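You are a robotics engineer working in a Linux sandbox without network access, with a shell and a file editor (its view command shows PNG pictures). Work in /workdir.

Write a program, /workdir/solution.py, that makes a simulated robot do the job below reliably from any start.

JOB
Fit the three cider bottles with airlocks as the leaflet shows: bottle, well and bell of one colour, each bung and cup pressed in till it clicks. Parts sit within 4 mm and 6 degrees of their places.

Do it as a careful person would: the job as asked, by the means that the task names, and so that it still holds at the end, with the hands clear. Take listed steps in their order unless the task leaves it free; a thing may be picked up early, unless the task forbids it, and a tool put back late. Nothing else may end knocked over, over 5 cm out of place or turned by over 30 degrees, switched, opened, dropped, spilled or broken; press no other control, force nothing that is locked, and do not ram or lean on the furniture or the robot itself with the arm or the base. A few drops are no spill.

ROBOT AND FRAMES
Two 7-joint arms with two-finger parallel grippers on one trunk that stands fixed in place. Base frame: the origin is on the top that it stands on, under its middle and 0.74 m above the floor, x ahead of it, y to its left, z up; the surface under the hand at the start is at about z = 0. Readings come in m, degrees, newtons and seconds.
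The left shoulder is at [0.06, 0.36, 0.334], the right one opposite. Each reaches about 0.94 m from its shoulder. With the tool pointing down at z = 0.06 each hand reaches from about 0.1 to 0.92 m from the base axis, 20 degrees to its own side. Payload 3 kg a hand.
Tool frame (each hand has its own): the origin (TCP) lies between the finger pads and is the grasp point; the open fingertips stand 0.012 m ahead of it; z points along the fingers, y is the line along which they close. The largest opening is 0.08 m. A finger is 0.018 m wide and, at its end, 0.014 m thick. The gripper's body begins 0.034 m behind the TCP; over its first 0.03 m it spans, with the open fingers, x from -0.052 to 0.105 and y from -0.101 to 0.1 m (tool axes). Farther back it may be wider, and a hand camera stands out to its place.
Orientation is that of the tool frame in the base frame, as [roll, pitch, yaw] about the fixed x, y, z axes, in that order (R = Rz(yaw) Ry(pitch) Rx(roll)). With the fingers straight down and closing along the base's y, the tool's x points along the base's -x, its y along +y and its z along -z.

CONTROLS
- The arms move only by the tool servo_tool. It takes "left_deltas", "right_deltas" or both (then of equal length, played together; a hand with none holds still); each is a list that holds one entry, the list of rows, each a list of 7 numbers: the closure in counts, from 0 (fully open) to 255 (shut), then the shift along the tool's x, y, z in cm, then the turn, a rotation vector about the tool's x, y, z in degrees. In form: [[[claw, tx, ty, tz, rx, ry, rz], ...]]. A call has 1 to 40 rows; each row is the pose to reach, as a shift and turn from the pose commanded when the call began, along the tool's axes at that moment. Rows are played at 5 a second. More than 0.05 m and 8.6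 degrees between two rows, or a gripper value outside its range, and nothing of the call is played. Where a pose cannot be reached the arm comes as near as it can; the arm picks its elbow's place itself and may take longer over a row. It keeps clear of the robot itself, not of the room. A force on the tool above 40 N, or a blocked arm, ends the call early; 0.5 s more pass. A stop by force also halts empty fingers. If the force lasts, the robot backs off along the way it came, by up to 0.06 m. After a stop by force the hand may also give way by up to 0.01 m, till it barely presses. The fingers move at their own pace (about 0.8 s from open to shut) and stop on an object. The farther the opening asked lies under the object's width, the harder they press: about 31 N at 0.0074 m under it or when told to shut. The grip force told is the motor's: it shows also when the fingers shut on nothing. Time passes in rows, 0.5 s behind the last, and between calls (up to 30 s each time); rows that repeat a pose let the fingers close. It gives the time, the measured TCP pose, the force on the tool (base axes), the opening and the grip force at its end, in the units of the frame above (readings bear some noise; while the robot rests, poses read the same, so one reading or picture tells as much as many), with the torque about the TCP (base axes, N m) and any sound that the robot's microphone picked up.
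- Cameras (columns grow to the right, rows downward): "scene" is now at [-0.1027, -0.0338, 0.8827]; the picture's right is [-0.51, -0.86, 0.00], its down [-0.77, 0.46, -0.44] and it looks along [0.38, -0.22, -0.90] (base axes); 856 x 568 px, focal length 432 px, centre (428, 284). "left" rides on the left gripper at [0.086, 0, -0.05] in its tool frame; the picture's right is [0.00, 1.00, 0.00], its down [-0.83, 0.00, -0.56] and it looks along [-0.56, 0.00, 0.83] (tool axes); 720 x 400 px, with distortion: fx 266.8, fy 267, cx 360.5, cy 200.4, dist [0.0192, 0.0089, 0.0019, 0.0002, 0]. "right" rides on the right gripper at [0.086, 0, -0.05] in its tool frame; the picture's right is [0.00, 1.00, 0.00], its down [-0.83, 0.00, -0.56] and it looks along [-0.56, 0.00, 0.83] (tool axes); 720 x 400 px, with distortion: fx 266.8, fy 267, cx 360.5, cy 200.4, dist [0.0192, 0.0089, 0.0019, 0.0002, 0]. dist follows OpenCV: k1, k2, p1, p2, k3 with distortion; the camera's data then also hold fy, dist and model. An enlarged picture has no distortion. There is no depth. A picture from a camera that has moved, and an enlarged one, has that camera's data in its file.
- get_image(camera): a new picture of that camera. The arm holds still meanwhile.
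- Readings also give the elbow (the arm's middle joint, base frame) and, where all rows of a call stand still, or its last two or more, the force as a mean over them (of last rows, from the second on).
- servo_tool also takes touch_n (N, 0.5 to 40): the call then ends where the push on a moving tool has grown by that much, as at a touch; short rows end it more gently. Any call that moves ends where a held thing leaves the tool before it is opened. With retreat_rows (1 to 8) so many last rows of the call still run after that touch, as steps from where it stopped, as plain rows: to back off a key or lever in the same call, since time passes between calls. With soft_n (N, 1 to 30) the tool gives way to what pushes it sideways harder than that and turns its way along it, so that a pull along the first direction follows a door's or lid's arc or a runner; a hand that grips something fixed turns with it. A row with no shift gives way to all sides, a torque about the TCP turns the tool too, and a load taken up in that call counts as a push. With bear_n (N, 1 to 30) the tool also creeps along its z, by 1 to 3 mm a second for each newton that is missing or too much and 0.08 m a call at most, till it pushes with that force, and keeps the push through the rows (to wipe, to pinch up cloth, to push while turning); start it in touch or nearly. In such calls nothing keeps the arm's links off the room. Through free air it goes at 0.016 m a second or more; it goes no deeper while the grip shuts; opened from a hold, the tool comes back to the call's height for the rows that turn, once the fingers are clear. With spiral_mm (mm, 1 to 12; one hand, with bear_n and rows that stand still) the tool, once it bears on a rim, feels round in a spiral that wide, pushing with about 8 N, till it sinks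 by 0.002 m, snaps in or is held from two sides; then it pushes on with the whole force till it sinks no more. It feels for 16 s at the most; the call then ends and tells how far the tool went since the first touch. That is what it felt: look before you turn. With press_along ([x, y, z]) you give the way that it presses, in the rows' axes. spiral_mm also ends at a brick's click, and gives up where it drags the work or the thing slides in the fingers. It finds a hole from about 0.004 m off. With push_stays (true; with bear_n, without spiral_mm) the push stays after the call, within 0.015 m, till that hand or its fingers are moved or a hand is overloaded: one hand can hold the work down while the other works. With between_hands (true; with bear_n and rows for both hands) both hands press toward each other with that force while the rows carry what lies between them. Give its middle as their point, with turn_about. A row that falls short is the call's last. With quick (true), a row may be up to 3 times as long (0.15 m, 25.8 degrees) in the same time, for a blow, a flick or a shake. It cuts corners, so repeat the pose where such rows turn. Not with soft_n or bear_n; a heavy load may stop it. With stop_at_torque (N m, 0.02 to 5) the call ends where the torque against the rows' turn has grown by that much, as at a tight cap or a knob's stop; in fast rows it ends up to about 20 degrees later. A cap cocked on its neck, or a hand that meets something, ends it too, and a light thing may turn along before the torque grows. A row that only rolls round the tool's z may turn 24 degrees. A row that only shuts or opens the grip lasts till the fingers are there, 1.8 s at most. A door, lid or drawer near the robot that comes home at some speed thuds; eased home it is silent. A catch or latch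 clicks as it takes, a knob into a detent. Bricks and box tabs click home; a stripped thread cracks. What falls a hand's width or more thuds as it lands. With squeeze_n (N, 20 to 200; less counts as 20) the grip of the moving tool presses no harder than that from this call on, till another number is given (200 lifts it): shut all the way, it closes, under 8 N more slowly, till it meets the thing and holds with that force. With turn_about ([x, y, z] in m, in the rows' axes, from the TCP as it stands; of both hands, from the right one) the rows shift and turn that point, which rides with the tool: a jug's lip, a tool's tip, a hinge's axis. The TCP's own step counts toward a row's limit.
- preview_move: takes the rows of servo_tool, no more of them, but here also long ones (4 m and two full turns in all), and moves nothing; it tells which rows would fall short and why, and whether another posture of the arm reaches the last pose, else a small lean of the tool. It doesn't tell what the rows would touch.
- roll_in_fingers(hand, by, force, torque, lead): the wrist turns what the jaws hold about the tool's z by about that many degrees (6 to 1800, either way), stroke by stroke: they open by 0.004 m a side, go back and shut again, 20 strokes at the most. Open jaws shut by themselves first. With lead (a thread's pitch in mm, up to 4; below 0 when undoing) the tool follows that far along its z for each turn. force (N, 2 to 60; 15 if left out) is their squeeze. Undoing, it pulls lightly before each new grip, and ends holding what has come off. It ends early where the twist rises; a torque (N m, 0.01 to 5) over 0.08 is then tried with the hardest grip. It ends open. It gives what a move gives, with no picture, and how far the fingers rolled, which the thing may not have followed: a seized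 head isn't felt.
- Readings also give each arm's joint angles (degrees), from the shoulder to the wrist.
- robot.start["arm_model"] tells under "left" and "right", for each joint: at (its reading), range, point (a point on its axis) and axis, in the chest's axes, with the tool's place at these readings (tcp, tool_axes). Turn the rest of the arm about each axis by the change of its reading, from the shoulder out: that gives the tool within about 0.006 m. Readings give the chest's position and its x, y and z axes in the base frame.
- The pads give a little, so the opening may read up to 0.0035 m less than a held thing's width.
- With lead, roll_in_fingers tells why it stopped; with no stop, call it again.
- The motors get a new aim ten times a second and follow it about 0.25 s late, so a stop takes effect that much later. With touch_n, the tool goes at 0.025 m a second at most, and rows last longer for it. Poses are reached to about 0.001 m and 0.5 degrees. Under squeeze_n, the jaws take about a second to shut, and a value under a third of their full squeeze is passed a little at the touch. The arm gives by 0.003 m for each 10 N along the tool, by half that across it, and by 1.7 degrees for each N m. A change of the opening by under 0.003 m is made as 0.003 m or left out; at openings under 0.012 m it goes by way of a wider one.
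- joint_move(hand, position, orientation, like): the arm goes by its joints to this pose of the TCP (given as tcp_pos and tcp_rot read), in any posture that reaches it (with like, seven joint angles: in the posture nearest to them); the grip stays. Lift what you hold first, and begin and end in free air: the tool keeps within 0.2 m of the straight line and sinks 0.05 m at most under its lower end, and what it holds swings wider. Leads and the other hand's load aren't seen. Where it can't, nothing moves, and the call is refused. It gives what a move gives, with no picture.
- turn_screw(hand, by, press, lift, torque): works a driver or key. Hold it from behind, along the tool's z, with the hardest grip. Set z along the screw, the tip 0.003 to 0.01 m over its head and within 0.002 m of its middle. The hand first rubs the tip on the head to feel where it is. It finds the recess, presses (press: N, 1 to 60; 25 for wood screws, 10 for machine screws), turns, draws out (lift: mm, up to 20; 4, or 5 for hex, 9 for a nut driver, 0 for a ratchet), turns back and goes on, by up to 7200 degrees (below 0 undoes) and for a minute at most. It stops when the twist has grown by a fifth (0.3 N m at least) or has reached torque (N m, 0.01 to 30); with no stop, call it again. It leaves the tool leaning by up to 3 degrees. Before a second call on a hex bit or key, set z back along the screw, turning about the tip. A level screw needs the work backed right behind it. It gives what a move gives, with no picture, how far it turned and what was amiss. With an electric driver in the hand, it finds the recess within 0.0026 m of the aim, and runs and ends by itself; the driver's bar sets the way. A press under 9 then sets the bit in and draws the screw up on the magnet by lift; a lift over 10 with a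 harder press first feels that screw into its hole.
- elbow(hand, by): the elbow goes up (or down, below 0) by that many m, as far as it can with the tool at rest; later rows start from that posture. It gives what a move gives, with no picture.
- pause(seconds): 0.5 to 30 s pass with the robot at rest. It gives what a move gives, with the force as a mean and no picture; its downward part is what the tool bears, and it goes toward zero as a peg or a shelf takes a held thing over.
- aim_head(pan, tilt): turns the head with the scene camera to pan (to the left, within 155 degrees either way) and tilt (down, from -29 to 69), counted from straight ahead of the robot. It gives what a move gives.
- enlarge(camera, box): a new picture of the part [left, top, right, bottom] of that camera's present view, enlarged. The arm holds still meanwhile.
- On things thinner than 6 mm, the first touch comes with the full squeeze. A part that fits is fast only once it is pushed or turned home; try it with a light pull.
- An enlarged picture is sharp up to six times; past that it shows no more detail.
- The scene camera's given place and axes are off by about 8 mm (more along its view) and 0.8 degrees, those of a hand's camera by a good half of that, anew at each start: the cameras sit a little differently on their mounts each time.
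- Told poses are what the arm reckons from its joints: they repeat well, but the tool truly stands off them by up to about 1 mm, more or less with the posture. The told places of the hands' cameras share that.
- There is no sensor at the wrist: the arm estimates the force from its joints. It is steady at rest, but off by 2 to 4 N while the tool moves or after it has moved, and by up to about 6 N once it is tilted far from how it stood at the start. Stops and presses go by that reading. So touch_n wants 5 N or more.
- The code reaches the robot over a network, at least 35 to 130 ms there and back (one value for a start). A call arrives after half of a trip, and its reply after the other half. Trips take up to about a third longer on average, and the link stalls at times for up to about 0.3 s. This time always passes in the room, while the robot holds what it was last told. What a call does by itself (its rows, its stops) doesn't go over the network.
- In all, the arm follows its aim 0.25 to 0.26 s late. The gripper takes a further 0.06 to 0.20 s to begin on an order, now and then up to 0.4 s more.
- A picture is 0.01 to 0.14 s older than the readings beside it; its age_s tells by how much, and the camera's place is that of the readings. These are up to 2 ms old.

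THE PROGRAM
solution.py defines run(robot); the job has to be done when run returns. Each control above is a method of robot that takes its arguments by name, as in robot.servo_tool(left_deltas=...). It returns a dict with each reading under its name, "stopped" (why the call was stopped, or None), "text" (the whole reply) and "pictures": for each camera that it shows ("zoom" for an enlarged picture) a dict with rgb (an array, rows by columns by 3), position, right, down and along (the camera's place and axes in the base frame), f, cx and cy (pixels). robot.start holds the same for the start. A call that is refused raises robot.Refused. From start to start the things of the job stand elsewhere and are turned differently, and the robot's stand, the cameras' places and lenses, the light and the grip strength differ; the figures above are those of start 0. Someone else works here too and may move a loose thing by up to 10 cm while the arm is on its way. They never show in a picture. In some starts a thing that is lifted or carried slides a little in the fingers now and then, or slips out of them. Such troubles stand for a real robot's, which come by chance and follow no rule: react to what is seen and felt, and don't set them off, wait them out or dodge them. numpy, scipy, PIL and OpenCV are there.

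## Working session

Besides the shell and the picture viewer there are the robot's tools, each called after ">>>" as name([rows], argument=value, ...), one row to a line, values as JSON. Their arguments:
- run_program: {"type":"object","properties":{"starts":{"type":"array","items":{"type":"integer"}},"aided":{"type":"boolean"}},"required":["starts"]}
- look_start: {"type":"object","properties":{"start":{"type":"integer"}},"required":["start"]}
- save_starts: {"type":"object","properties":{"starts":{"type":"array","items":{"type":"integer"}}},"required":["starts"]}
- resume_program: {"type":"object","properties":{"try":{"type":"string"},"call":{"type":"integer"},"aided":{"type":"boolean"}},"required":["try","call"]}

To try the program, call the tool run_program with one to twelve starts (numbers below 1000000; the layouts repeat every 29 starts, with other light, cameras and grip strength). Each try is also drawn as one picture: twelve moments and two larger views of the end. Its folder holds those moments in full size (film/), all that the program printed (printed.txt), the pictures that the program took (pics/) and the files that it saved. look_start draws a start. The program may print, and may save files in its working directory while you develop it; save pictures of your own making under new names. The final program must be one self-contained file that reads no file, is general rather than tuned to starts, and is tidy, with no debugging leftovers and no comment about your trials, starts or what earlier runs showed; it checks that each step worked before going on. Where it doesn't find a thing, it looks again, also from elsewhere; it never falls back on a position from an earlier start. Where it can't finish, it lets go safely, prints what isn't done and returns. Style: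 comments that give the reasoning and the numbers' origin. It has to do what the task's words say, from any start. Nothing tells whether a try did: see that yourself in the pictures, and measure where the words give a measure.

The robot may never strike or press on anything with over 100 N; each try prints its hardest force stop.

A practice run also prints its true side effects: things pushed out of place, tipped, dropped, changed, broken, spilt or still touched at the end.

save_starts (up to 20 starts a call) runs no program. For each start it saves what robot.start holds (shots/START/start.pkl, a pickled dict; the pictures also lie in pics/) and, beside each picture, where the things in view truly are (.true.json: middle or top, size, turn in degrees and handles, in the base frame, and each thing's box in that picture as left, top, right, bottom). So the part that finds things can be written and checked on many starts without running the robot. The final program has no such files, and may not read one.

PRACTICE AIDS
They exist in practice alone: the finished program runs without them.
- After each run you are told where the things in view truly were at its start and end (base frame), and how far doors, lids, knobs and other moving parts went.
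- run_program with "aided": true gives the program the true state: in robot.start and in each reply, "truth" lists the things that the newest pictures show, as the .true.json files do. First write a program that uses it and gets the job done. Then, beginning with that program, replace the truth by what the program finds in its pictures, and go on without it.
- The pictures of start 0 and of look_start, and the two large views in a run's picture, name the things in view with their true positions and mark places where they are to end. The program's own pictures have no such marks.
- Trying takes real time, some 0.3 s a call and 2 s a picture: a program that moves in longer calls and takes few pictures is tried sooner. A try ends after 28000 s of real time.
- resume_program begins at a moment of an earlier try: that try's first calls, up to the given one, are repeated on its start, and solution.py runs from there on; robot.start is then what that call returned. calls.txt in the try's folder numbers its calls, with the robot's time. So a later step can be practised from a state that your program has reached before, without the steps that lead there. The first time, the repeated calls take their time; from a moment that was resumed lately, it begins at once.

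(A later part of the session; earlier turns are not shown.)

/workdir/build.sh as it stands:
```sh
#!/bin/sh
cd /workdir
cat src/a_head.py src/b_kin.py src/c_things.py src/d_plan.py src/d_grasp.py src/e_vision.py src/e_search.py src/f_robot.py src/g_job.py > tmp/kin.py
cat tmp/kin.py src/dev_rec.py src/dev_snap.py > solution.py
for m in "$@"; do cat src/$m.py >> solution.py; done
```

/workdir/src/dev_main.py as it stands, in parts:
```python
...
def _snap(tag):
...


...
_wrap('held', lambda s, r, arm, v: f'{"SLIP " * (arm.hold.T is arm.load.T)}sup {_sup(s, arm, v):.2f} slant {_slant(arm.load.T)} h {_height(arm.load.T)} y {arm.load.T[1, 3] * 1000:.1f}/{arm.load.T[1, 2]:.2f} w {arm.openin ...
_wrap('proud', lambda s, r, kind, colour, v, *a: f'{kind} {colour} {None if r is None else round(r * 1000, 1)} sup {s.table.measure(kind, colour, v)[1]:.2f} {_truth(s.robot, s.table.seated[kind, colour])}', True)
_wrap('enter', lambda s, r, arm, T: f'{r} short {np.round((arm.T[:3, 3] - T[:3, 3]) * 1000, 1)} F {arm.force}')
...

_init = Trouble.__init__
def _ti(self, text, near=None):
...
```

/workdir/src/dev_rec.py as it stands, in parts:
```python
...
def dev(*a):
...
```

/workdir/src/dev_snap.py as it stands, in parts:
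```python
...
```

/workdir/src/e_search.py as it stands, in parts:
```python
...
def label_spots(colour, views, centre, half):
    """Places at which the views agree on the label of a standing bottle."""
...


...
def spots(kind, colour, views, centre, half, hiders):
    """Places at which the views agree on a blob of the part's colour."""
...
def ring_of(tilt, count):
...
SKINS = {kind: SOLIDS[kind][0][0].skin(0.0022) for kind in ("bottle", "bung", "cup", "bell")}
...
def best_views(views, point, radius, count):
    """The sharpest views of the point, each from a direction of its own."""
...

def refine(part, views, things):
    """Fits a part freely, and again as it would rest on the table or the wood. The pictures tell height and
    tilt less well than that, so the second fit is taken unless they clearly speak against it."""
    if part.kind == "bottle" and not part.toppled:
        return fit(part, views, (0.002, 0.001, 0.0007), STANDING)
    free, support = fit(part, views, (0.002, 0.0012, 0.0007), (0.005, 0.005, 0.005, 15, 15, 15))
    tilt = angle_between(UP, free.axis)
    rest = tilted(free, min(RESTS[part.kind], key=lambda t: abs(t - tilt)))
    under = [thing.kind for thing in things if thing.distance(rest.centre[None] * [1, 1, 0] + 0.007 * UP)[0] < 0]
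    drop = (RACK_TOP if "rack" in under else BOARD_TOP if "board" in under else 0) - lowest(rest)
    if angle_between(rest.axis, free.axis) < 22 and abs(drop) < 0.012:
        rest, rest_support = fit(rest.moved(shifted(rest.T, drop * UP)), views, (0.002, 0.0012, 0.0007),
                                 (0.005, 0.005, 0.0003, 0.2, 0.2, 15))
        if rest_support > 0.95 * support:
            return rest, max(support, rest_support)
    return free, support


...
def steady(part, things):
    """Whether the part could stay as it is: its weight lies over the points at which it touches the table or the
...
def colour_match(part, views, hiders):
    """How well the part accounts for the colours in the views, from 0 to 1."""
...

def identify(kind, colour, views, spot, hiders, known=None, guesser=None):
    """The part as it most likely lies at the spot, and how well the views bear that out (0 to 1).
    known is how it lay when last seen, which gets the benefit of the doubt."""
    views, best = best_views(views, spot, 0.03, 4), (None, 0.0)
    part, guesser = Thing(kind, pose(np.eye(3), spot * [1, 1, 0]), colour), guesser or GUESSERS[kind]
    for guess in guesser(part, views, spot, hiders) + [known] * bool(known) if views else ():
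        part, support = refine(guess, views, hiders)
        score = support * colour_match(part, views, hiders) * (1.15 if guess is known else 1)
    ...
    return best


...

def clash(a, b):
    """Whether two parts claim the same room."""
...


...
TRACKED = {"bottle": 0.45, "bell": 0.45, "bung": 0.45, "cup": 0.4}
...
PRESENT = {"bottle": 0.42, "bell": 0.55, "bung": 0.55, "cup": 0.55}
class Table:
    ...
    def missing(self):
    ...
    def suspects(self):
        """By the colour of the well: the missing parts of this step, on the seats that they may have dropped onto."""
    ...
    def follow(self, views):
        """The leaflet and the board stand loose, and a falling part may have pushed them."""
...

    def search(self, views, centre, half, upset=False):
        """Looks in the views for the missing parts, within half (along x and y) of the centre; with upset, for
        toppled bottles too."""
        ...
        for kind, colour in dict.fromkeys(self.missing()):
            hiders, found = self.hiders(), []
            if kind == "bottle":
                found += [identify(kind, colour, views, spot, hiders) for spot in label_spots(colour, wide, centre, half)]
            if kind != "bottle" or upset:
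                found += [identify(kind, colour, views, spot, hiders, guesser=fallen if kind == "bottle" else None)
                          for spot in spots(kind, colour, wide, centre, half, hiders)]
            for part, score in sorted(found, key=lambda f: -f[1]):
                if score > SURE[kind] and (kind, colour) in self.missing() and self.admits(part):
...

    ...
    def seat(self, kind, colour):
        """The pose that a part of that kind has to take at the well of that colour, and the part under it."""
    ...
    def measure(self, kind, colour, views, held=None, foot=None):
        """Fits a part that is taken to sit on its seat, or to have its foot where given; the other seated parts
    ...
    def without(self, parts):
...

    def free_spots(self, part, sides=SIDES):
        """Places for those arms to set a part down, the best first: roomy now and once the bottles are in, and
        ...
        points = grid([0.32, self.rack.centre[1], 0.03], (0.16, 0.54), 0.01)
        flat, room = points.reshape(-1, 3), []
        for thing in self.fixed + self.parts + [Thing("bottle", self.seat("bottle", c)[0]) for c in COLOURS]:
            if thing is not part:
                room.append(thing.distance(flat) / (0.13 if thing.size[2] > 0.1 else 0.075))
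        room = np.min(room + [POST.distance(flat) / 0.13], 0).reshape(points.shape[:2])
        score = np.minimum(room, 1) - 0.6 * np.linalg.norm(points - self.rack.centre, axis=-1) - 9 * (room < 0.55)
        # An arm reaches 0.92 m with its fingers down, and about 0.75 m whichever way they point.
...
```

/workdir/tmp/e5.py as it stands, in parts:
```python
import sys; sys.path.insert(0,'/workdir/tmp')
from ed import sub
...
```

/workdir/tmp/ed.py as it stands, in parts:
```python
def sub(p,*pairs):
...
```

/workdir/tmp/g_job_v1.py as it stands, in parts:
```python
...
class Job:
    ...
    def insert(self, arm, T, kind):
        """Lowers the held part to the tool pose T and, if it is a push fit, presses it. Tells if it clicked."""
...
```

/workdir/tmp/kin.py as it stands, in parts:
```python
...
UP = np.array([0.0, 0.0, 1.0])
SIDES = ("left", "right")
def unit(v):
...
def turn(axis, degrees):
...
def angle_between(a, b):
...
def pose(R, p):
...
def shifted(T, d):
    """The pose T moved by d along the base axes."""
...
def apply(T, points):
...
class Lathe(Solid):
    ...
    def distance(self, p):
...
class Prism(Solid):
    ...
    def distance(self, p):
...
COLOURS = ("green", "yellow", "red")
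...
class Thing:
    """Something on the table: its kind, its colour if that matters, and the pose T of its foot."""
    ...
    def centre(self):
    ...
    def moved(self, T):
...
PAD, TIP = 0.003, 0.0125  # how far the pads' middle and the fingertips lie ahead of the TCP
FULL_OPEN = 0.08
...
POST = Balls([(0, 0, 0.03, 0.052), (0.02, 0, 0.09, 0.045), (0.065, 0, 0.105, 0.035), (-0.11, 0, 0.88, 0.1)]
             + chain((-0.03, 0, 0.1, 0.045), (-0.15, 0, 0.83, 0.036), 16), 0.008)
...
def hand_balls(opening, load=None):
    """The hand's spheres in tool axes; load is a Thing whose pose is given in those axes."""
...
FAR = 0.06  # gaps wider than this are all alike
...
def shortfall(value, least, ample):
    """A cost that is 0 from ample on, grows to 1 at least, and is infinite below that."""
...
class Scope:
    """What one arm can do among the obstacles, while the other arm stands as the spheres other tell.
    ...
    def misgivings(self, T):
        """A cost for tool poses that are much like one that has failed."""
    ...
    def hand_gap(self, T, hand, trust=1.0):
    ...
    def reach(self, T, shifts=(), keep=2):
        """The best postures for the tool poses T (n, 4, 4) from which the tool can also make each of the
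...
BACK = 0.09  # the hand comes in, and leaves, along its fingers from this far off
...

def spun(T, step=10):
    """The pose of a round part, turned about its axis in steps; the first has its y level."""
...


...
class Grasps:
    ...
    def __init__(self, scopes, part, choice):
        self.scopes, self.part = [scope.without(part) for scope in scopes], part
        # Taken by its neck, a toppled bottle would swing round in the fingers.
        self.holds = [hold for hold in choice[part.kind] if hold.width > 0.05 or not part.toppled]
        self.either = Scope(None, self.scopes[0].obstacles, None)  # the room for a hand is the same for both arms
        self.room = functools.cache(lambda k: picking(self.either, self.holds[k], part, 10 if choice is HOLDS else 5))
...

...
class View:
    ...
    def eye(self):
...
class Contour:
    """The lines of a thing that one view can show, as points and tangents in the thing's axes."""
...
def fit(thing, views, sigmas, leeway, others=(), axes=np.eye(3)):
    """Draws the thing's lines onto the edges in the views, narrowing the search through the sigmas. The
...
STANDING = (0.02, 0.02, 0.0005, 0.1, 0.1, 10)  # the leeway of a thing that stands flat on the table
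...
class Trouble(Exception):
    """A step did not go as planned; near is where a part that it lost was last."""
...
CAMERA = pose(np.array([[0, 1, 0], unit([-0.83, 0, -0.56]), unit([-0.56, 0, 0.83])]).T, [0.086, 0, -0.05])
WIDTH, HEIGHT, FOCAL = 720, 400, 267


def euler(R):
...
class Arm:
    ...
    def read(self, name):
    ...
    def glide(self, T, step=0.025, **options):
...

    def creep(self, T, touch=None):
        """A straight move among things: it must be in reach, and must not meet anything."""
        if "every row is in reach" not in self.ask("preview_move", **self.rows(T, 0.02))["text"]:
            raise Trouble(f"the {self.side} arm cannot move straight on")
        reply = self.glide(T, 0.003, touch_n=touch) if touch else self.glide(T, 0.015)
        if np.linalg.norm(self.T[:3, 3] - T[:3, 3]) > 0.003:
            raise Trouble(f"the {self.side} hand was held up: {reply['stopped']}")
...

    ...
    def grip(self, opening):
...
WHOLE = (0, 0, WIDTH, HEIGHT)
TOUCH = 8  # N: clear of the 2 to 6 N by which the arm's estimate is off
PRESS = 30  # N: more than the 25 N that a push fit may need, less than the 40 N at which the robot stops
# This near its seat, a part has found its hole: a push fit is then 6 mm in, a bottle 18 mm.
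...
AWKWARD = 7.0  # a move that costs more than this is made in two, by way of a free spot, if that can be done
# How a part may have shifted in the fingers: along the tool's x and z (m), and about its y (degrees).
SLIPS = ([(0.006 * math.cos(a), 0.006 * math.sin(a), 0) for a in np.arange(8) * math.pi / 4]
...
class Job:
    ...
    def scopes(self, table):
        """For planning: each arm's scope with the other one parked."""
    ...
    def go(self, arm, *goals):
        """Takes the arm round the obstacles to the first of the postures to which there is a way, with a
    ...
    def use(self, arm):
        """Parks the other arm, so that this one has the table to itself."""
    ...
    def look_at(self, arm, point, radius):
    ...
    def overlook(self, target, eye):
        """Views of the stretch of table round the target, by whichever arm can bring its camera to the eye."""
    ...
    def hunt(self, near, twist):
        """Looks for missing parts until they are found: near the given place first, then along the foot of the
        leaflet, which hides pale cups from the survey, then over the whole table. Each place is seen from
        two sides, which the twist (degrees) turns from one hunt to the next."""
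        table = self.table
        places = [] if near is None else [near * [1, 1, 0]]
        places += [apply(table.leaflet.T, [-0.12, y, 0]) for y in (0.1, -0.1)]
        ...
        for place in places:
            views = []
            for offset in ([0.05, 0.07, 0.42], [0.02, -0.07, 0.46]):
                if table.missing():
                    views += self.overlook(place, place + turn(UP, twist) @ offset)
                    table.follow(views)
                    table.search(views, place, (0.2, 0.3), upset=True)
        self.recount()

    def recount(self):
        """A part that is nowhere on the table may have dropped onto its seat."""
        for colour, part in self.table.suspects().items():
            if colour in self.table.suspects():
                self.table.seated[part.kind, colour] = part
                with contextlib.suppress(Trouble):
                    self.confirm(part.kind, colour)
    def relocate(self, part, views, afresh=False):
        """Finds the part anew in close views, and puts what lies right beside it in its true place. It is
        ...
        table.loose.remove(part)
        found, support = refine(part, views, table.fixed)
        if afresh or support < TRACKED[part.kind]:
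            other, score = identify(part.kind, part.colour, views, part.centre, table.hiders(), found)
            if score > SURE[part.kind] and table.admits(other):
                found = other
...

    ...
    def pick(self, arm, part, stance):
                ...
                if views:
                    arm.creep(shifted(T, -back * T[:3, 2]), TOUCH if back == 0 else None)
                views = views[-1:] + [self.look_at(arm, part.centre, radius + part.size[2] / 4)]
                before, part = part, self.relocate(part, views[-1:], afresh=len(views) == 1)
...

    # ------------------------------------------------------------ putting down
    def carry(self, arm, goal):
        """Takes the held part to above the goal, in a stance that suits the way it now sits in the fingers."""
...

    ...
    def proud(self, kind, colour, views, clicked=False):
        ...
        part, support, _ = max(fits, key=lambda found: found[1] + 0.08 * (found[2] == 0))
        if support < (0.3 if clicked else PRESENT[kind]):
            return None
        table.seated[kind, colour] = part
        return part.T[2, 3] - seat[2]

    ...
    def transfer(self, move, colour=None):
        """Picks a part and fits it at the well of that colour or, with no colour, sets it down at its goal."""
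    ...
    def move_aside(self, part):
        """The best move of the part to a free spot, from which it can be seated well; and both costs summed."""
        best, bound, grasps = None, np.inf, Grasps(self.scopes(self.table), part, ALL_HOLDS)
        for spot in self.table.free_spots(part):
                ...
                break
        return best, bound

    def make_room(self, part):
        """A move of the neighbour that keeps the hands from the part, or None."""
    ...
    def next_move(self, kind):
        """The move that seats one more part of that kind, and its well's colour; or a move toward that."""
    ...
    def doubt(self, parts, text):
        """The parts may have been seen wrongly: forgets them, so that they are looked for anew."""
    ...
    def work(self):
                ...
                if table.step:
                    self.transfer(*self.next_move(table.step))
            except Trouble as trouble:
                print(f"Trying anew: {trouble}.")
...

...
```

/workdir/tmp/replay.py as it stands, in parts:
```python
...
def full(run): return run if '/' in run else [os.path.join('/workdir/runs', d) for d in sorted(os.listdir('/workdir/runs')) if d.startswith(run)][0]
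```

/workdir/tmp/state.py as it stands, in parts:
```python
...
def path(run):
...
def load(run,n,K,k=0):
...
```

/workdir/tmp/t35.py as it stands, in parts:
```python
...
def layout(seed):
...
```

```bash
cd /workdir; cat > tmp/e6.py <<'EOF'
import sys,re; sys.path.insert(0,'/workdir/tmp')
from ed import sub
sub('d_grasp',('''        # Taken by its neck, a toppled bottle would swing round in the fingers.
        self.holds = [hold for hold in choice[part.kind] if hold.width > 0.05 or not part.toppled]
''','''        self.holds = [hold for hold in choice[part.kind] if suits(hold, part)]
'''),
('''def spun(T, step=10):''','''def suits(hold, part):
    """Only an upright bung can be pinched, and a toppled bottle would swing round if taken by its neck."""
    return angle_between(part.axis, UP) < 15 if hold.pinch else hold.width > 0.05 or not part.toppled


def spun(T, step=10):'''))
open('/workdir/src/d_grasp.py','a').write('''

# A push along the table with a fingertip: it begins at the tool pose T, with the posture BACK from that.
Push = namedtuple("Push", "cost side part T opening shift back")
# The hand with its fingers down or leaning, turned every way.
LEANS = np.array([turn(turn(UP, way) @ [1, 0, 0], lean) @ turn(UP, yaw) @ turn([1, 0, 0], 180)
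                  for lean in (0, 12, 24, 36) for way in range(0, 360 if lean else 1, 30) for yaw in range(0, 360, 10)])
# Both fingers shut, or one of the open hand: the opening, where the tip's middle lies along y, and half its thickness.
PUSHERS = ((0.0, 0.0, 0.015), (FULL_OPEN, 0.0475, 0.0075), (FULL_OPEN, -0.0475, 0.0075))


def best_push(scopes, part, skin, shift):
    """The cheapest way to push the part, whose surface is the points skin, by the level shift; or None. The
    fingertip comes down behind it, 8 mm over its ground, with its flat side within 37 degrees of the way."""
    way, found = unit(shift), []
    R = LEANS[np.abs(LEANS[:, :, 1] @ way) > 0.8]
    with_part = Scope(None, scopes[0].obstacles, None)
    for (opening, y, half), aside in itertools.product(PUSHERS, (0, 0.005, -0.005)):
        tip = skin.mean(0) + way * (((skin - skin.mean(0)) @ way).min() - half - 0.007) + aside * np.cross(UP, way)
        T = pose(R, [*tip[:2], skin[:, 2].min() + 0.008] - R @ [0, y, TIP])
        gap = np.full(len(T), FAR)
        for share, back in ((0, 0), (0.5, 0), (1, 0), (0.25, 0), (0.75, 0), (0, 0.02), (0, 0.05), (1, 0.04)):
            room = with_part.without(part) if share else with_part
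            gap = np.minimum(gap, room.hand_gap(shifted(T, share * shift - back * T[:, :3, 2]), hand_balls(opening), 2))
            T, gap = T[gap > 0.001], gap[gap > 0.001]
        cost = 3 * shortfall(gap, 0.001, 0.01) + 100 * abs(aside) + 3 * (1 - np.abs(T[:, :3, 1] @ way))
        T, cost = T[np.argsort(cost)[:40]], np.sort(cost)[:40]
        for scope in scopes if len(T) else ():
            index, effort, (_, back, _) = scope.without(part).reach(T, [-BACK * T[:, :3, 2], shift])
            effort = effort + (cost + scope.misgivings(T))[index] + scope.delay
            found += [Push(e, scope.side, part, T[k], opening, shift, q) for e, k, q in zip(effort, index, back)]
    return min(found, key=lambda push: push.cost, default=None)
''')
s=open('/workdir/src/e_search.py').read()
a=s.index('def identify('); b=s.index('def clash(')
s=s[:a]+s[b:]; open('/workdir/src/e_search.py','w').write(s)
sub('e_search',('''def refine(part, views, things):
    """Fits a part freely, and again as it would rest on the table or the wood. The pictures tell height and
    tilt less well than that, so the second fit is taken unless they clearly speak against it."""
    if part.kind == "bottle" and not part.toppled:
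        return fit(part, views, (0.002, 0.001, 0.0007), STANDING)
    free, support = fit(part, views, (0.002, 0.0012, 0.0007), (0.005, 0.005, 0.005, 15, 15, 15))
''','''def refine(part, views, things, others=()):
    """Fits a part freely, and again as it would rest on the table or the wood. The pictures tell height and
    tilt less well than that, so the second fit is taken unless they clearly speak against it."""
    if part.kind == "bottle" and not part.toppled:
        return fit(part, views, (0.002, 0.001, 0.0007), STANDING, others)
    free, support = fit(part, views, (0.002, 0.0012, 0.0007), (0.005, 0.005, 0.005, 15, 15, 15), others)
'''),
('''(0.005, 0.005, 0.0003, 0.2, 0.2, 15))''','''(0.005, 0.005, 0.0003, 0.2, 0.2, 15), others)'''),
('''    def search(self, views, centre, half, upset=False):''','''    def identify(self, kind, colour, views, spot, guesser, known=None):
        """The part as it most likely lies at the spot, and how well the views bear that out (0 to 1).
        known is how it lay when last seen, which gets the benefit of the doubt."""
        views, hiders, best = best_views(views, spot, 0.03, 4), self.hiders(), (None, 0.0)
        part = Thing(kind, pose(np.eye(3), spot * [1, 1, 0]), colour)
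        for guess in guesser(part, views, spot, hiders) + [known] * bool(known) if views else ():
            part, support = refine(guess, views, self.fixed)
            score = support * colour_match(part, views, hiders) * (1.15 if guess is known else 1)
            score *= 1 if steady(part, self.fixed + self.parts) else 0.5
            best = max(best, (part, score), key=lambda found: found[1])
        return best

    def search(self, views, centre, half, upset=False):'''),
('''            hiders, found = self.hiders(), []
            if kind == "bottle":
                found += [identify(kind, colour, views, spot, hiders) for spot in label_spots(colour, wide, centre, half)]
            if kind != "bottle" or upset:
                found += [identify(kind, colour, views, spot, hiders, guesser=fallen if kind == "bottle" else None)
                          for spot in spots(kind, colour, wide, centre, half, hiders)]
''','''            leads = [(spot, standing) for spot in label_spots(colour, wide, centre, half)] if kind == "bottle" else []
            if kind != "bottle" or upset:
                leads += [(spot, fallen if kind == "bottle" else guesses)
                          for spot in spots(kind, colour, wide, centre, half, self.hiders())]
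            found = [self.identify(kind, colour, views, *lead) for lead in leads]
'''),
('''    def free_spots(self, part, sides=SIDES):''','''    def elbow_room(self, part, points):
        """For each other thing, and each bottle as it is to stand: how far the points lie from it, as a share of
        what a hand needs to take a part there every way."""
        things = self.fixed + self.parts + [Thing("bottle", self.seat("bottle", colour)[0]) for colour in COLOURS]
        return np.array([POST.distance(points) / 0.13] + [thing.distance(points) / (0.13 if thing.size[2] > 0.1 else 0.075)
                                                          for thing in things if thing is not part])

    def shifts(self, part):
        """The ways in which the part can slide along its ground to a roomier place, the best first."""
        skin, found = apply(part.T, SKINS[part.kind][::4]), []
        things = [thing for thing in self.fixed + self.parts + [POST] if thing is not part]
        least = [min(thing.distance(skin).min(), 0) - 0.002 for thing in things]
        for way in ring_of(90, 48):
            for k in range(1, 12):
                if any(thing.distance(skin + 0.01 * k * way).min() < d for thing, d in zip(things, least)):
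                    break
                found += [0.01 * k * way] * (k in (3, 5, 8, 11))
        found = np.array([np.zeros(3)] + found)
        crowding = (np.maximum(1 - self.elbow_room(part, part.centre + found), 0) ** 2).sum(0)
        return [found[k] for k in np.argsort(crowding) if crowding[k] < crowding[0] - 0.05]

    def free_spots(self, part, sides=SIDES):'''),
('''        flat, room = points.reshape(-1, 3), []
        for thing in self.fixed + self.parts + [Thing("bottle", self.seat("bottle", c)[0]) for c in COLOURS]:
            if thing is not part:
                room.append(thing.distance(flat) / (0.13 if thing.size[2] > 0.1 else 0.075))
        room = np.min(room + [POST.distance(flat) / 0.13], 0).reshape(points.shape[:2])
''','''        room = self.elbow_room(part, points.reshape(-1, 3)).min(0).reshape(points.shape[:2])
'''))
sub('f_robot',('''    def creep(self, T, touch=None):
        """A straight move among things: it must be in reach, and must not meet anything."""''','''    def creep(self, T, touch=TOUCH + 4):
        """A straight move among things: it must be in reach, and must not meet anything. Rows of 3 mm keep
        the push small in the quarter second that a stop takes."""'''),
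('''        reply = self.glide(T, 0.003, touch_n=touch) if touch else self.glide(T, 0.015)
''','''        reply = self.glide(T, 0.003, touch_n=touch)
'''),
('''WIDTH, HEIGHT, FOCAL = 720, 400, 267
''','''WIDTH, HEIGHT, FOCAL = 720, 400, 267
TOUCH = 8  # N: clear of the 2 to 6 N by which the arm's estimate is off
'''))
sub('g_job',('''TOUCH = 8  # N: clear of the 2 to 6 N by which the arm's estimate is off
''',''),
('''        """Looks for missing parts until they are found: near the given place first, then along the foot of the
        leaflet, which hides pale cups from the survey, then over the whole table. Each place is seen from
        two sides, which the twist (degrees) turns from one hunt to the next."""
        table = self.table
''','''        """Looks for missing parts until they are found: on the seats and near the given place first, then along
        the foot of the leaflet, which hides pale cups from the survey, then over the whole table. Each place
        is seen from two sides, which the twist (degrees) turns from one hunt to the next."""
        table = self.table
        self.recount(near)
'''),
('''            views = []
            for offset in ([0.05, 0.07, 0.42], [0.02, -0.07, 0.46]):
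                if table.missing():
                    views += self.overlook(place, place + turn(UP, twist) @ offset)
                    table.follow(views)
                    table.search(views, place, (0.2, 0.3), upset=True)
        self.recount()

    def recount(self):
        """A part that is nowhere on the table may have dropped onto its seat."""
        for colour, part in self.table.suspects().items():
            if colour in self.table.suspects():
''','''            if table.missing():
                views = [view for offset in ([0.05, 0.07, 0.42], [0.02, -0.07, 0.46])
                         for view in self.overlook(place, place + turn(UP, twist) @ offset)]
                table.follow(views)
                table.search(views, place, (0.2, 0.3), upset=True)
        self.recount()

    def recount(self, near=None):
        """A part may have dropped onto a seat: onto one near where it was lost or, if it is nowhere else, onto any."""
        for colour, part in self.table.suspects().items():
            if colour in self.table.suspects() and (near is None or math.dist(near[:2], part.centre[:2]) < 0.06):
'''),
('''        self.recount(near)
''','''        if near is not None:
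            self.recount(near)
'''),
('''        found, support = refine(part, views, table.fixed)
        if afresh or support < TRACKED[part.kind]:
            other, score = identify(part.kind, part.colour, views, part.centre, table.hiders(), found)
''','''        lines = np.concatenate([np.linspace(view.eye, part.centre, 12) for view in views])
        screens = [thing for thing in table.fixed + table.parts if thing.distance(lines).min() < part.size[0] / 2]
        found, support = refine(part, views, table.fixed, screens)
        shown, whole = (sum(len(Contour(part, view, others).points) for view in views) for others in (screens, ()))
        if shown < 0.35 * whole and not afresh:
            found = part  # so little of it shows from here that the earlier views tell more
        elif afresh or support < TRACKED[part.kind]:
            guesser = standing if part.kind == "bottle" else guesses
            other, score = table.identify(part.kind, part.colour, views, part.centre, guesser, found)
'''),
('''                    arm.creep(shifted(T, -back * T[:3, 2]), TOUCH if back == 0 else None)
''','''                    arm.creep(shifted(T, -back * T[:3, 2]), TOUCH + 4 * (back > 0))
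'''),
('''    # ------------------------------------------------------------ putting down
''','''    def shove(self, push):
        """Pushes a part out of a spot where no grasp fits, and finds it again."""
        arm, way = self.arms[push.side], unit(push.shift)
        self.failed[arm.side].append(push.T)
        self.use(arm)
        arm.grip(push.opening)
        self.go(arm, push.back)
        part = self.relocate(push.part, [self.look_at(arm, push.part.centre, 0.09)], afresh=True)
        if np.linalg.norm(part.centre - push.part.centre) > 0.005:
            raise Trouble(f"the {part} lies otherwise than planned for")
        try:
            arm.creep(push.T, TOUCH)
            start = arm.T[:3, 3]
            self.table.loose.remove(part)
            arm.glide(shifted(push.T, push.shift), 0.003, touch_n=TOUCH)
            near = part.centre + arm.T[:3, 3] - start
            arm.glide(shifted(arm.T, -0.003 * way))
        finally:
            arm.glide(shifted(arm.T, -BACK * arm.T[:3, 2]), 0.01)
        self.hunt(near, 0)

    # ------------------------------------------------------------ putting down
'''),
('''        if support < (0.3 if clicked else PRESENT[kind]):
            return None
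''','''        if support < (0.3 if clicked else PRESENT[kind]) or part.colour and colour_match(part, views, []) < 0.4:
            return None
'''),
('''        """The best move of the part to a free spot, from which it can be seated well; and both costs summed."""''',
'''        """The best move of the part to a free spot, from which it can be seated well; and both costs summed.
        If it can hardly be grasped at all, that is a push."""'''),
('''                break
        return best, bound
''','''                break
        if part.kind != "bottle" and not (best and best.cost < DESPERATE):
            skin = apply(part.T, SKINS[part.kind])
            pushes = (best_push(self.scopes(self.table), part, skin, shift) for shift in self.table.shifts(part)[:12])
            push = min(itertools.islice(filter(None, pushes), 3), key=lambda found: found.cost, default=None)
            if push and push.cost + DESPERATE - 4 < (best.cost if best else np.inf):
                return push, push.cost + DESPERATE
        return best, bound
'''),
('''# How a part may have shifted''','''DESPERATE = 12.0  # a move that costs this much is so cramped, or has failed so often, that a push may do better
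# How a part may have shifted'''),
('''                    self.transfer(*self.next_move(table.step))
''','''                    move, colour = self.next_move(table.step)
                    self.shove(move) if isinstance(move, Push) else self.transfer(move, colour)
'''))
sub('dev_main',('''_init = Trouble''','''_shove = Job.shove
def _sh(self, push):
    _snap('move')
    dev(f'[{self.robot.n}] MOVE PUSH {push.part} at {np.round(push.part.centre, 3)} by {np.round(push.shift, 3)} {push.side} cost {push.cost:.1f} w {push.opening} cpu {time.process_time():.0f}')
    return _shove(self, push)
Job.shove = _sh


_init = Trouble'''),
('''sup {s.table.measure(kind, colour, v)[1]:.2f} {''','''sup {s.table.measure(kind, colour, v)[1]:.2f} col {colour_match(s.table.seated[kind, colour], v, []) if v else 0:.2f} {'''))
EOF
python3 tmp/e6.py; ./build.sh dev_main; cat > tmp/w6.py <<'EOF'
"""dry run of the decisions from a run's first snapshot"""
import sys,time,io,contextlib; sys.path.insert(0,'/workdir/tmp')
import kin as K, numpy as np, state, t35
from kin import *
np.set_printoptions(precision=3,suppress=True)
def dry(t,name):
    t0=time.time(); j=t35.J(t); n=0
    try:
        for kind in K.ORDER:
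            while any(p.kind==kind for p in t.loose):
                m,c=j.next_move(kind); n+=1
                if isinstance(m,Push):
                    j.line+=f' PUSH {m.part.kind}@{m.part.centre[:2]}by{m.shift[:2]}{m.side}:{m.cost:.1f}w{m.opening}'; t.loose.remove(m.part); t.loose.append(m.part.moved(shifted(m.part.T,m.shift*.85)))
                else: j.transfer(m,c)
                if n>28: raise Trouble('endless')
            for c in K.COLOURS: t.seated.setdefault((kind,c),K.Thing(kind,t.seat(kind,c)[0]))
    except K.Trouble as e: j.line+=f' !!{e} {e.near}'
    print(name,'%.0fs'%(time.time()-t0),'aside',j.n,j.line,flush=True)
if __name__=='__main__':
  for a in sys.argv[1:]:
    if '_' in a:
        with contextlib.redirect_stdout(io.StringIO()): t=state.load(a,0,K).table
    else: t=t35.layout(int(a))
    dry(t,a)
EOF
export OMP_NUM_THREADS=1 OPENBLAS_NUM_THREADS=1; timeout 550 python3 tmp/w6.py 027_start301 & timeout 550 python3 tmp/w6.py 026_start291; wait
```

```text
027_start301 83s aside 1  !!no way is found to take a bung [ 0.184 -0.355  0.014]
026_start291 85s aside 3  !!no way is found to take a bung [ 0.173 -0.336  0.016]
```

```bash
cd /workdir; wc -l src/*.py 2>/dev/null || ls; cat build.sh; ls tmp | head -100
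```

```text
    58 src/a_head.py
    66 src/b_kin.py
   269 src/c_things.py
   208 src/d_grasp.py
   190 src/d_plan.py
    24 src/dev_drop.py
    69 src/dev_main.py
    29 src/dev_rec.py
     8 src/dev_snap.py
   450 src/e_search.py
   265 src/e_vision.py
   188 src/f_robot.py
   609 src/g_job.py
    16 src/p1.py
    33 src/p10.py
    13 src/p11.py
    40 src/p2.py
    70 src/p3.py
     7 src/p4.py
    20 src/p5.py
    17 src/p6.py
    20 src/p7.py
    22 src/p8.py
    32 src/p9.py
    62 src/probe_util.py
  2785 total
#!/bin/sh
cd /workdir
cat src/a_head.py src/b_kin.py src/c_things.py src/d_plan.py src/d_grasp.py src/e_vision.py src/e_search.py src/f_robot.py src/g_job.py > tmp/kin.py
cat tmp/kin.py src/dev_rec.py src/dev_snap.py > solution.py
for m in "$@"; do cat src/$m.py >> solution.py; done
e1.py
e2.py
e3.py
e4.py
e5.py
e6.py
ed.py
flat_016_start116.pkl
flat_016_start121.pkl
flat_017_start118.pkl
flat_017_start119.pkl
flat_018_start117.pkl
flat_018_start120.pkl
flat_018_start122.pkl
flat_018_start124.pkl
flat_018_start126.pkl
flat_018_start128.pkl
flat_018_start132.pkl
flat_018_start139.pkl
flat_018_start140.pkl
flat_018_start142.pkl
flat_018_start143.pkl
flat_018_start144.pkl
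g_job_v1.py
guard.png
hd.py
hd_021_start147.pkl
hd_021_start148.pkl
hd_021_start151.pkl
hd_026_start290.pkl
hd_026_start294.pkl
hd_026_start295.pkl
hd_026_start297.pkl
hd_026_start298.pkl
hd_026_start300.pkl
hm_021_start147.pkl
hm_026_start290.pkl
hm_026_start297.pkl
hm_026_start298.pkl
hm_026_start300.pkl
ims0.pkl
ims8.pkl
kin.py
m.jpg
m1.jpg
m2.jpg
mem.txt
mont.py
o1
o1.txt
o2
o2.txt
rec.py
replay.py
routes_019_start146.pkl
routes_020_start146.pkl
routes_020_start147.pkl
show.py
snap_021_start147.pkl
snap_021_start148.pkl
snap_021_start151.pkl
snap_026_start290.pkl
snap_026_start291.pkl
snap_026_start294.pkl
snap_026_start295.pkl
snap_026_start297.pkl
snap_026_start298.pkl
snap_026_start299.pkl
snap_026_start300.pkl
src_ctx_0023
state.py
t1.py
t10.py
t11.py
t12.py
t13.py
t14.py
t15.py
t16.py
t17.py
t18.py
t19.py
t2.py
t20.py
t21.py
t22.py
t23.py
t24.py
t25.py
t26.py
t27.py
t28.py
t29.py
t3.py
t30.py
t31.py
t32.py
t33.py
t34.py
t35.py
```

```bash
cd /workdir; cat src/d_grasp.py
```

```text
# ---------------------------------------------------------------- choosing grasps
# Grips square to a part's axis: the height of the pads' middle, the part's width there (m), and a cost.
GRIPS = {
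    "bottle": [(0.156, 0.0286, 0), (0.085, 0.058, 3), (0.07, 0.058, 3), (0.097, 0.058, 3.3), (0.055, 0.058, 3.3)],
    "bung": [(0.0265, 0.031, 0), (0.03, 0.031, 0.5), (0.0225, 0.031, 0.2), (0.005, 0.018, 0.6)],
    "cup": [(0.052, 0.0374, 0), (0.059, 0.0374, 0.15), (0.066, 0.0374, 0.35), (0.073, 0.0374, 0.9),
            (0.045, 0.0374, 0.1), (0.038, 0.0374, 0.4), (0.012, 0.0174, 0.6)],
    "bell": [(0.0515, 0.018, 0), (0.054, 0.018, 0.3), (0.011, 0.024, 0.3), (0.038, 0.041, 1.5)],
}
# Pairs of opposite corners of a part's outline (mm), and a cost: grips that will do to move it out of a tight spot.
CORNERS = {
    "bottle": [],
    "bung": [((0, 32), (0, 0), 0), ((15.5, 32), (-15.5, 15), 0.3), ((15.5, 32), (-9, 4), 0.6)],
    "cup": [((18.7, 77), (-18.7, 31), 0.3), ((0, 77), (0, 0), 3)],
    "bell": [((0, 56), (0, 0), 0), ((20.5, 38), (-12, 0), 0.6)],
}
MARGINS = ((0.018, 0.0), (0.012, 0.25), (0.007, 0.9))  # how much wider than the part the fingers open, and the cost
BACK = 0.09  # the hand comes in, and leaves, along its fingers from this far off
LIFT = {"bottle": 0.11, "bung": 0.08, "cup": 0.08, "bell": 0.08}  # clears wells and lying parts
HOVER = 0.03  # of a part's foot over the rim that it is to enter

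# T is the part's pose in tool axes; a pinch takes it lightly, with the very fingertips.
Hold = namedtuple("Hold", "T width cost pinch", defaults=[False])
# A tool pose with the hand's opening there, and the postures BACK from it and straight above it.
Stance = namedtuple("Stance", "cost hold T opening back above")
# The poses that will do for a part, the height that it comes down from, and the part that takes it, if any.
Goal = namedtuple("Goal", "poses rise base")
Move = namedtuple("Move", "cost side part goal pick place")


def holds(kind, pairs, offsets, step):
    """The ways to hold a part between pairs of points of its outline, with the hand slanted about the line
    between them in steps (degrees). The offsets tell how far that line may lie off the pads' middle, along
    the tool's x and z, and at what cost."""
    out = []
    for (a, b, cost), (x, z, extra), slant in itertools.product(pairs, offsets, np.arange(180, -180, -step)):
        width, skew = math.dist(a, b), math.degrees(math.atan2(b[1] - a[1], a[0] - b[0]))
        R = turn([0, 1, 0], 180 - slant) @ turn([1, 0, 0], skew)
        T, hand = pose(R, [x, 0, PAD + z] - R @ np.r_[0, np.add(a, b) / 2]), hand_balls(width + 0.004)
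        if z and (kind == "bottle" or not 40 < abs(slant) < 140):
            continue
        if (Thing(kind, T).distance(hand[:, :3]) - hand[:, 3]).min() > 0.001:
            # From above, a push runs along the fingers and the camera sees the part from the side.
            awkward = (2.0 if kind in ("bottle", "bung") else 0.5) * (min(abs(slant), 120) / 90) ** 2
            out.append(Hold(T, width, cost + extra + min(awkward, 1.2)))
    return out


def square_pairs(kind):
    return [((width / 2, height), (-width / 2, height), cost) for height, width, cost in GRIPS[kind]]


def makeshifts(kind):
    """Holds that are tried only where the ordinary ones have little room: finer slants, the pads' edges, and
    the corners. A bung may also be pinched by its top edge, which is all that stands out of a well: those holds
    put the pads' lowest corners level with that edge, and the hand feels its way down from there."""
    pairs = square_pairs(kind)
    for a, b, cost in CORNERS[kind]:
        pairs += [(*np.array([a, b]) / 1000, cost), (*np.array([b, a]) * [-0.001, 0.001], cost)]
    found = holds(kind, pairs, ((0, 0, 2), (0, 0.005, 2.5), (0.005, 0, 3), (-0.005, 0, 3)), 7.5)
    for slant in np.arange(-45, 76, 7.5) if kind == "bung" else ():
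        R = turn([0, 1, 0], 180 - slant)
        found.append(Hold(pose(R, [-0.007 * np.sign(slant), 0, TIP] - R @ (0.0322 * UP)), 0.031, 4 + abs(slant) / 60, True))
    return found


HOLDS = {kind: holds(kind, square_pairs(kind), ((0, 0, 0), (0, 0.005, 0.7)), 15) for kind in ORDER}
ALL_HOLDS = {kind: HOLDS[kind] + makeshifts(kind) for kind in ORDER}


def suits(hold, part):
    """Only an upright bung can be pinched, and a toppled bottle would swing round if taken by its neck."""
    return angle_between(part.axis, UP) < 15 if hold.pinch else hold.width > 0.05 or not part.toppled


def spun(T, step=10):
    """The pose of a round part, turned about its axis in steps; the first has its y level."""
    R = pointing(unit(T[:3, 2]))
    return pose(np.array([R @ turn(UP, a) for a in range(-90, 270, step)]), T[:3, 3])


def swung(T, axis, foot):
    """The pose of a round part with that axis and foot, turned as little as may be from the pose T."""
    return pose(Rotation.align_vectors([unit(axis)], T[None, :3, 2])[0].as_matrix() @ T[:3, :3], foot)


def aligned(tool, held, seat):
    """The tool pose, turned as little as may be from tool, that brings the round part held to the seat."""
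    return swung(tool @ held, seat[:3, 2], seat[:3, 3]) @ np.linalg.inv(held)


def hand_costs(scope, hold, T, rise):
    """For each tool pose: the cost of the little room that the hand has there, on its way in and on its
    way up, and the best opening."""
    cost, opening, shut = np.full(len(T), np.inf), np.zeros(len(T)), np.zeros(len(T))
    near = np.flatnonzero(carried(T, PALM_BALLS[WIDEST, :3])[..., 2].min(1) > 0.02)
    for z in (0, rise / 2, rise):
        if len(near):
            gap = scope.hand_gap(shifted(T[near], z * UP), hand_balls(hold.width), 2)
            shut[near] = np.minimum(shut[near], gap) if z else gap
            near = near[gap > 0.0015]
    for margin, extra in MARGINS:
        near, wide = np.flatnonzero((shut > 0.0015) & (cost > extra)), min(hold.width + margin, FULL_OPEN)
        if len(near):
            way = np.array([shifted(T[near], -d * T[near, :3, 2]) for d in (0, 0.015, 0.04, BACK)])
            least = np.minimum(shut[near], scope.hand_gap(way, hand_balls(wide), 2).min(0))
            value = extra + 3 * shortfall(least, 0.0015, 0.012)
            better = value < cost[near]
            cost[near[better]], opening[near[better]] = value[better], wide
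    return cost, opening


def picking(scope, hold, part, step=10):
    """The tool poses that take the part in that hold, with their hand_costs."""
    T = spun(part.T, step) @ np.linalg.inv(hold.T)
    return T, *hand_costs(scope, hold, T, LIFT[part.kind])


def placing(scope, hold, goal):
    """The tool poses that put a held part at the goal, with their hand_costs. The fingers may come right up to
    the base: if they meet it in the last millimetres, the part is in, and can be pressed from above."""
    T = goal.poses @ np.linalg.inv(hold.T)
    cost, opening = hand_costs(scope.without(goal.base), hold, T, goal.rise)
    if goal.base is not None:
        hand = hand_balls(hold.width)
        cost = cost + 6 * shortfall((goal.base.distance(apply(T[0], hand[:, :3])) - hand[:, 3]).min(), -0.004, 0.003)
    return T, cost, opening


def stances(scope, hold, T, cost, opening, rise):
    """The tool poses, with their hand_costs, that the arm can take: the cheapest first."""
    fine = np.flatnonzero(np.isfinite(cost))
    if not len(fine):
        return []
    index, effort, (_, back, above) = scope.reach(T[fine], [-BACK * T[fine, :3, 2], rise * UP])
    effort = effort + (cost + scope.misgivings(T))[fine[index]]
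    return sorted((Stance(e, hold, T[k], opening[k], b, a) for k, e, b, a in zip(fine[index], effort, back, above)),
                  key=lambda stance: stance.cost)


class Grasps:
    """The ways in which the arms can take one part in one of the holds, worked out as they are asked for."""

    def __init__(self, scopes, part, choice):
        self.scopes, self.part = [scope.without(part) for scope in scopes], part
        self.holds = [hold for hold in choice[part.kind] if suits(hold, part)]
        self.either = Scope(None, self.scopes[0].obstacles, None)  # the room for a hand is the same for both arms
        self.room = functools.cache(lambda k: picking(self.either, self.holds[k], part, 10 if choice is HOLDS else 5))
        self.picks = functools.cache(lambda k, scope: stances(scope, self.holds[k], *self.room(k), LIFT[part.kind]))

    def exist(self):
        return any(self.picks(k, scope) for k in range(len(self.holds)) for scope in self.scopes)

    def best_move(self, goal, bound=np.inf):
        """The cheapest way, under the bound, to take the part to the goal, or None. The room for the hand is
        quick to tell, so the arm's postures are worked out only for holds that may still win."""
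        queue, best, patience = sorted((hold.cost, k, None) for k, hold in enumerate(self.holds)), None, 12
        # Two postures cost about 0.6 at best; a move that is hardly cheaper is not worth the search.
        while queue and patience and queue[0][0] + 0.6 < 0.85 * bound:
            _, k, place = heapq.heappop(queue)
            hold, room = self.holds[k], self.room(k)[1].min()
            if place is None:
                if hold.cost + room < bound:
                    place = placing(self.either, hold, goal)
                    heapq.heappush(queue, (hold.cost + room + place[1].min(), k, place))
                continue
            for scope in self.scopes:
                picks = self.picks(k, scope)[:6]
                for a, b in itertools.product(picks, stances(scope, hold, *place, goal.rise)[:12] if picks else []):
                    cost = hold.cost + a.cost + b.cost + travel(a.above, b.above) / 250 + scope.delay
                    if cost < bound:
                        best, bound = Move(cost, scope.side, self.part, goal, a, b), cost
            patience -= best is not None
        return best



# A push along the table with a fingertip: it begins at the tool pose T, with the posture BACK from that.
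Push = namedtuple("Push", "cost side part T opening shift back")
# The hand with its fingers down or leaning, turned every way.
LEANS = np.array([turn(turn(UP, way) @ [1, 0, 0], lean) @ turn(UP, yaw) @ turn([1, 0, 0], 180)
                  for lean in (0, 12, 24, 36) for way in range(0, 360 if lean else 1, 30) for yaw in range(0, 360, 10)])
# Both fingers shut, or one of the open hand: the opening, where the tip's middle lies along y, and half its thickness.
PUSHERS = ((0.0, 0.0, 0.015), (FULL_OPEN, 0.0475, 0.0075), (FULL_OPEN, -0.0475, 0.0075))


def best_push(scopes, part, skin, shift):
    """The cheapest way to push the part, whose surface is the points skin, by the level shift; or None. The
    fingertip comes down behind it, 8 mm over its ground, with its flat side within 37 degrees of the way."""
    way, found = unit(shift), []
    R = LEANS[np.abs(LEANS[:, :, 1] @ way) > 0.8]
    with_part = Scope(None, scopes[0].obstacles, None)
    for (opening, y, half), aside in itertools.product(PUSHERS, (0, 0.005, -0.005)):
        tip = skin.mean(0) + way * (((skin - skin.mean(0)) @ way).min() - half - 0.007) + aside * np.cross(UP, way)
        T = pose(R, [*tip[:2], skin[:, 2].min() + 0.008] - R @ [0, y, TIP])
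        gap = np.full(len(T), FAR)
        for share, back in ((0, 0), (0.5, 0), (1, 0), (0.25, 0), (0.75, 0), (0, 0.02), (0, 0.05), (1, 0.04)):
            room = with_part.without(part) if share else with_part
            gap = np.minimum(gap, room.hand_gap(shifted(T, share * shift - back * T[:, :3, 2]), hand_balls(opening), 2))
            T, gap = T[gap > 0.001], gap[gap > 0.001]
        cost = 3 * shortfall(gap, 0.001, 0.01) + 100 * abs(aside) + 3 * (1 - np.abs(T[:, :3, 1] @ way))
        T, cost = T[np.argsort(cost)[:40]], np.sort(cost)[:40]
        for scope in scopes if len(T) else ():
            index, effort, (_, back, _) = scope.without(part).reach(T, [-BACK * T[:, :3, 2], shift])
            effort = effort + (cost + scope.misgivings(T))[index] + scope.delay
            found += [Push(e, scope.side, part, T[k], opening, shift, q) for e, k, q in zip(effort, index, back)]
    return min(found, key=lambda push: push.cost, default=None)
```

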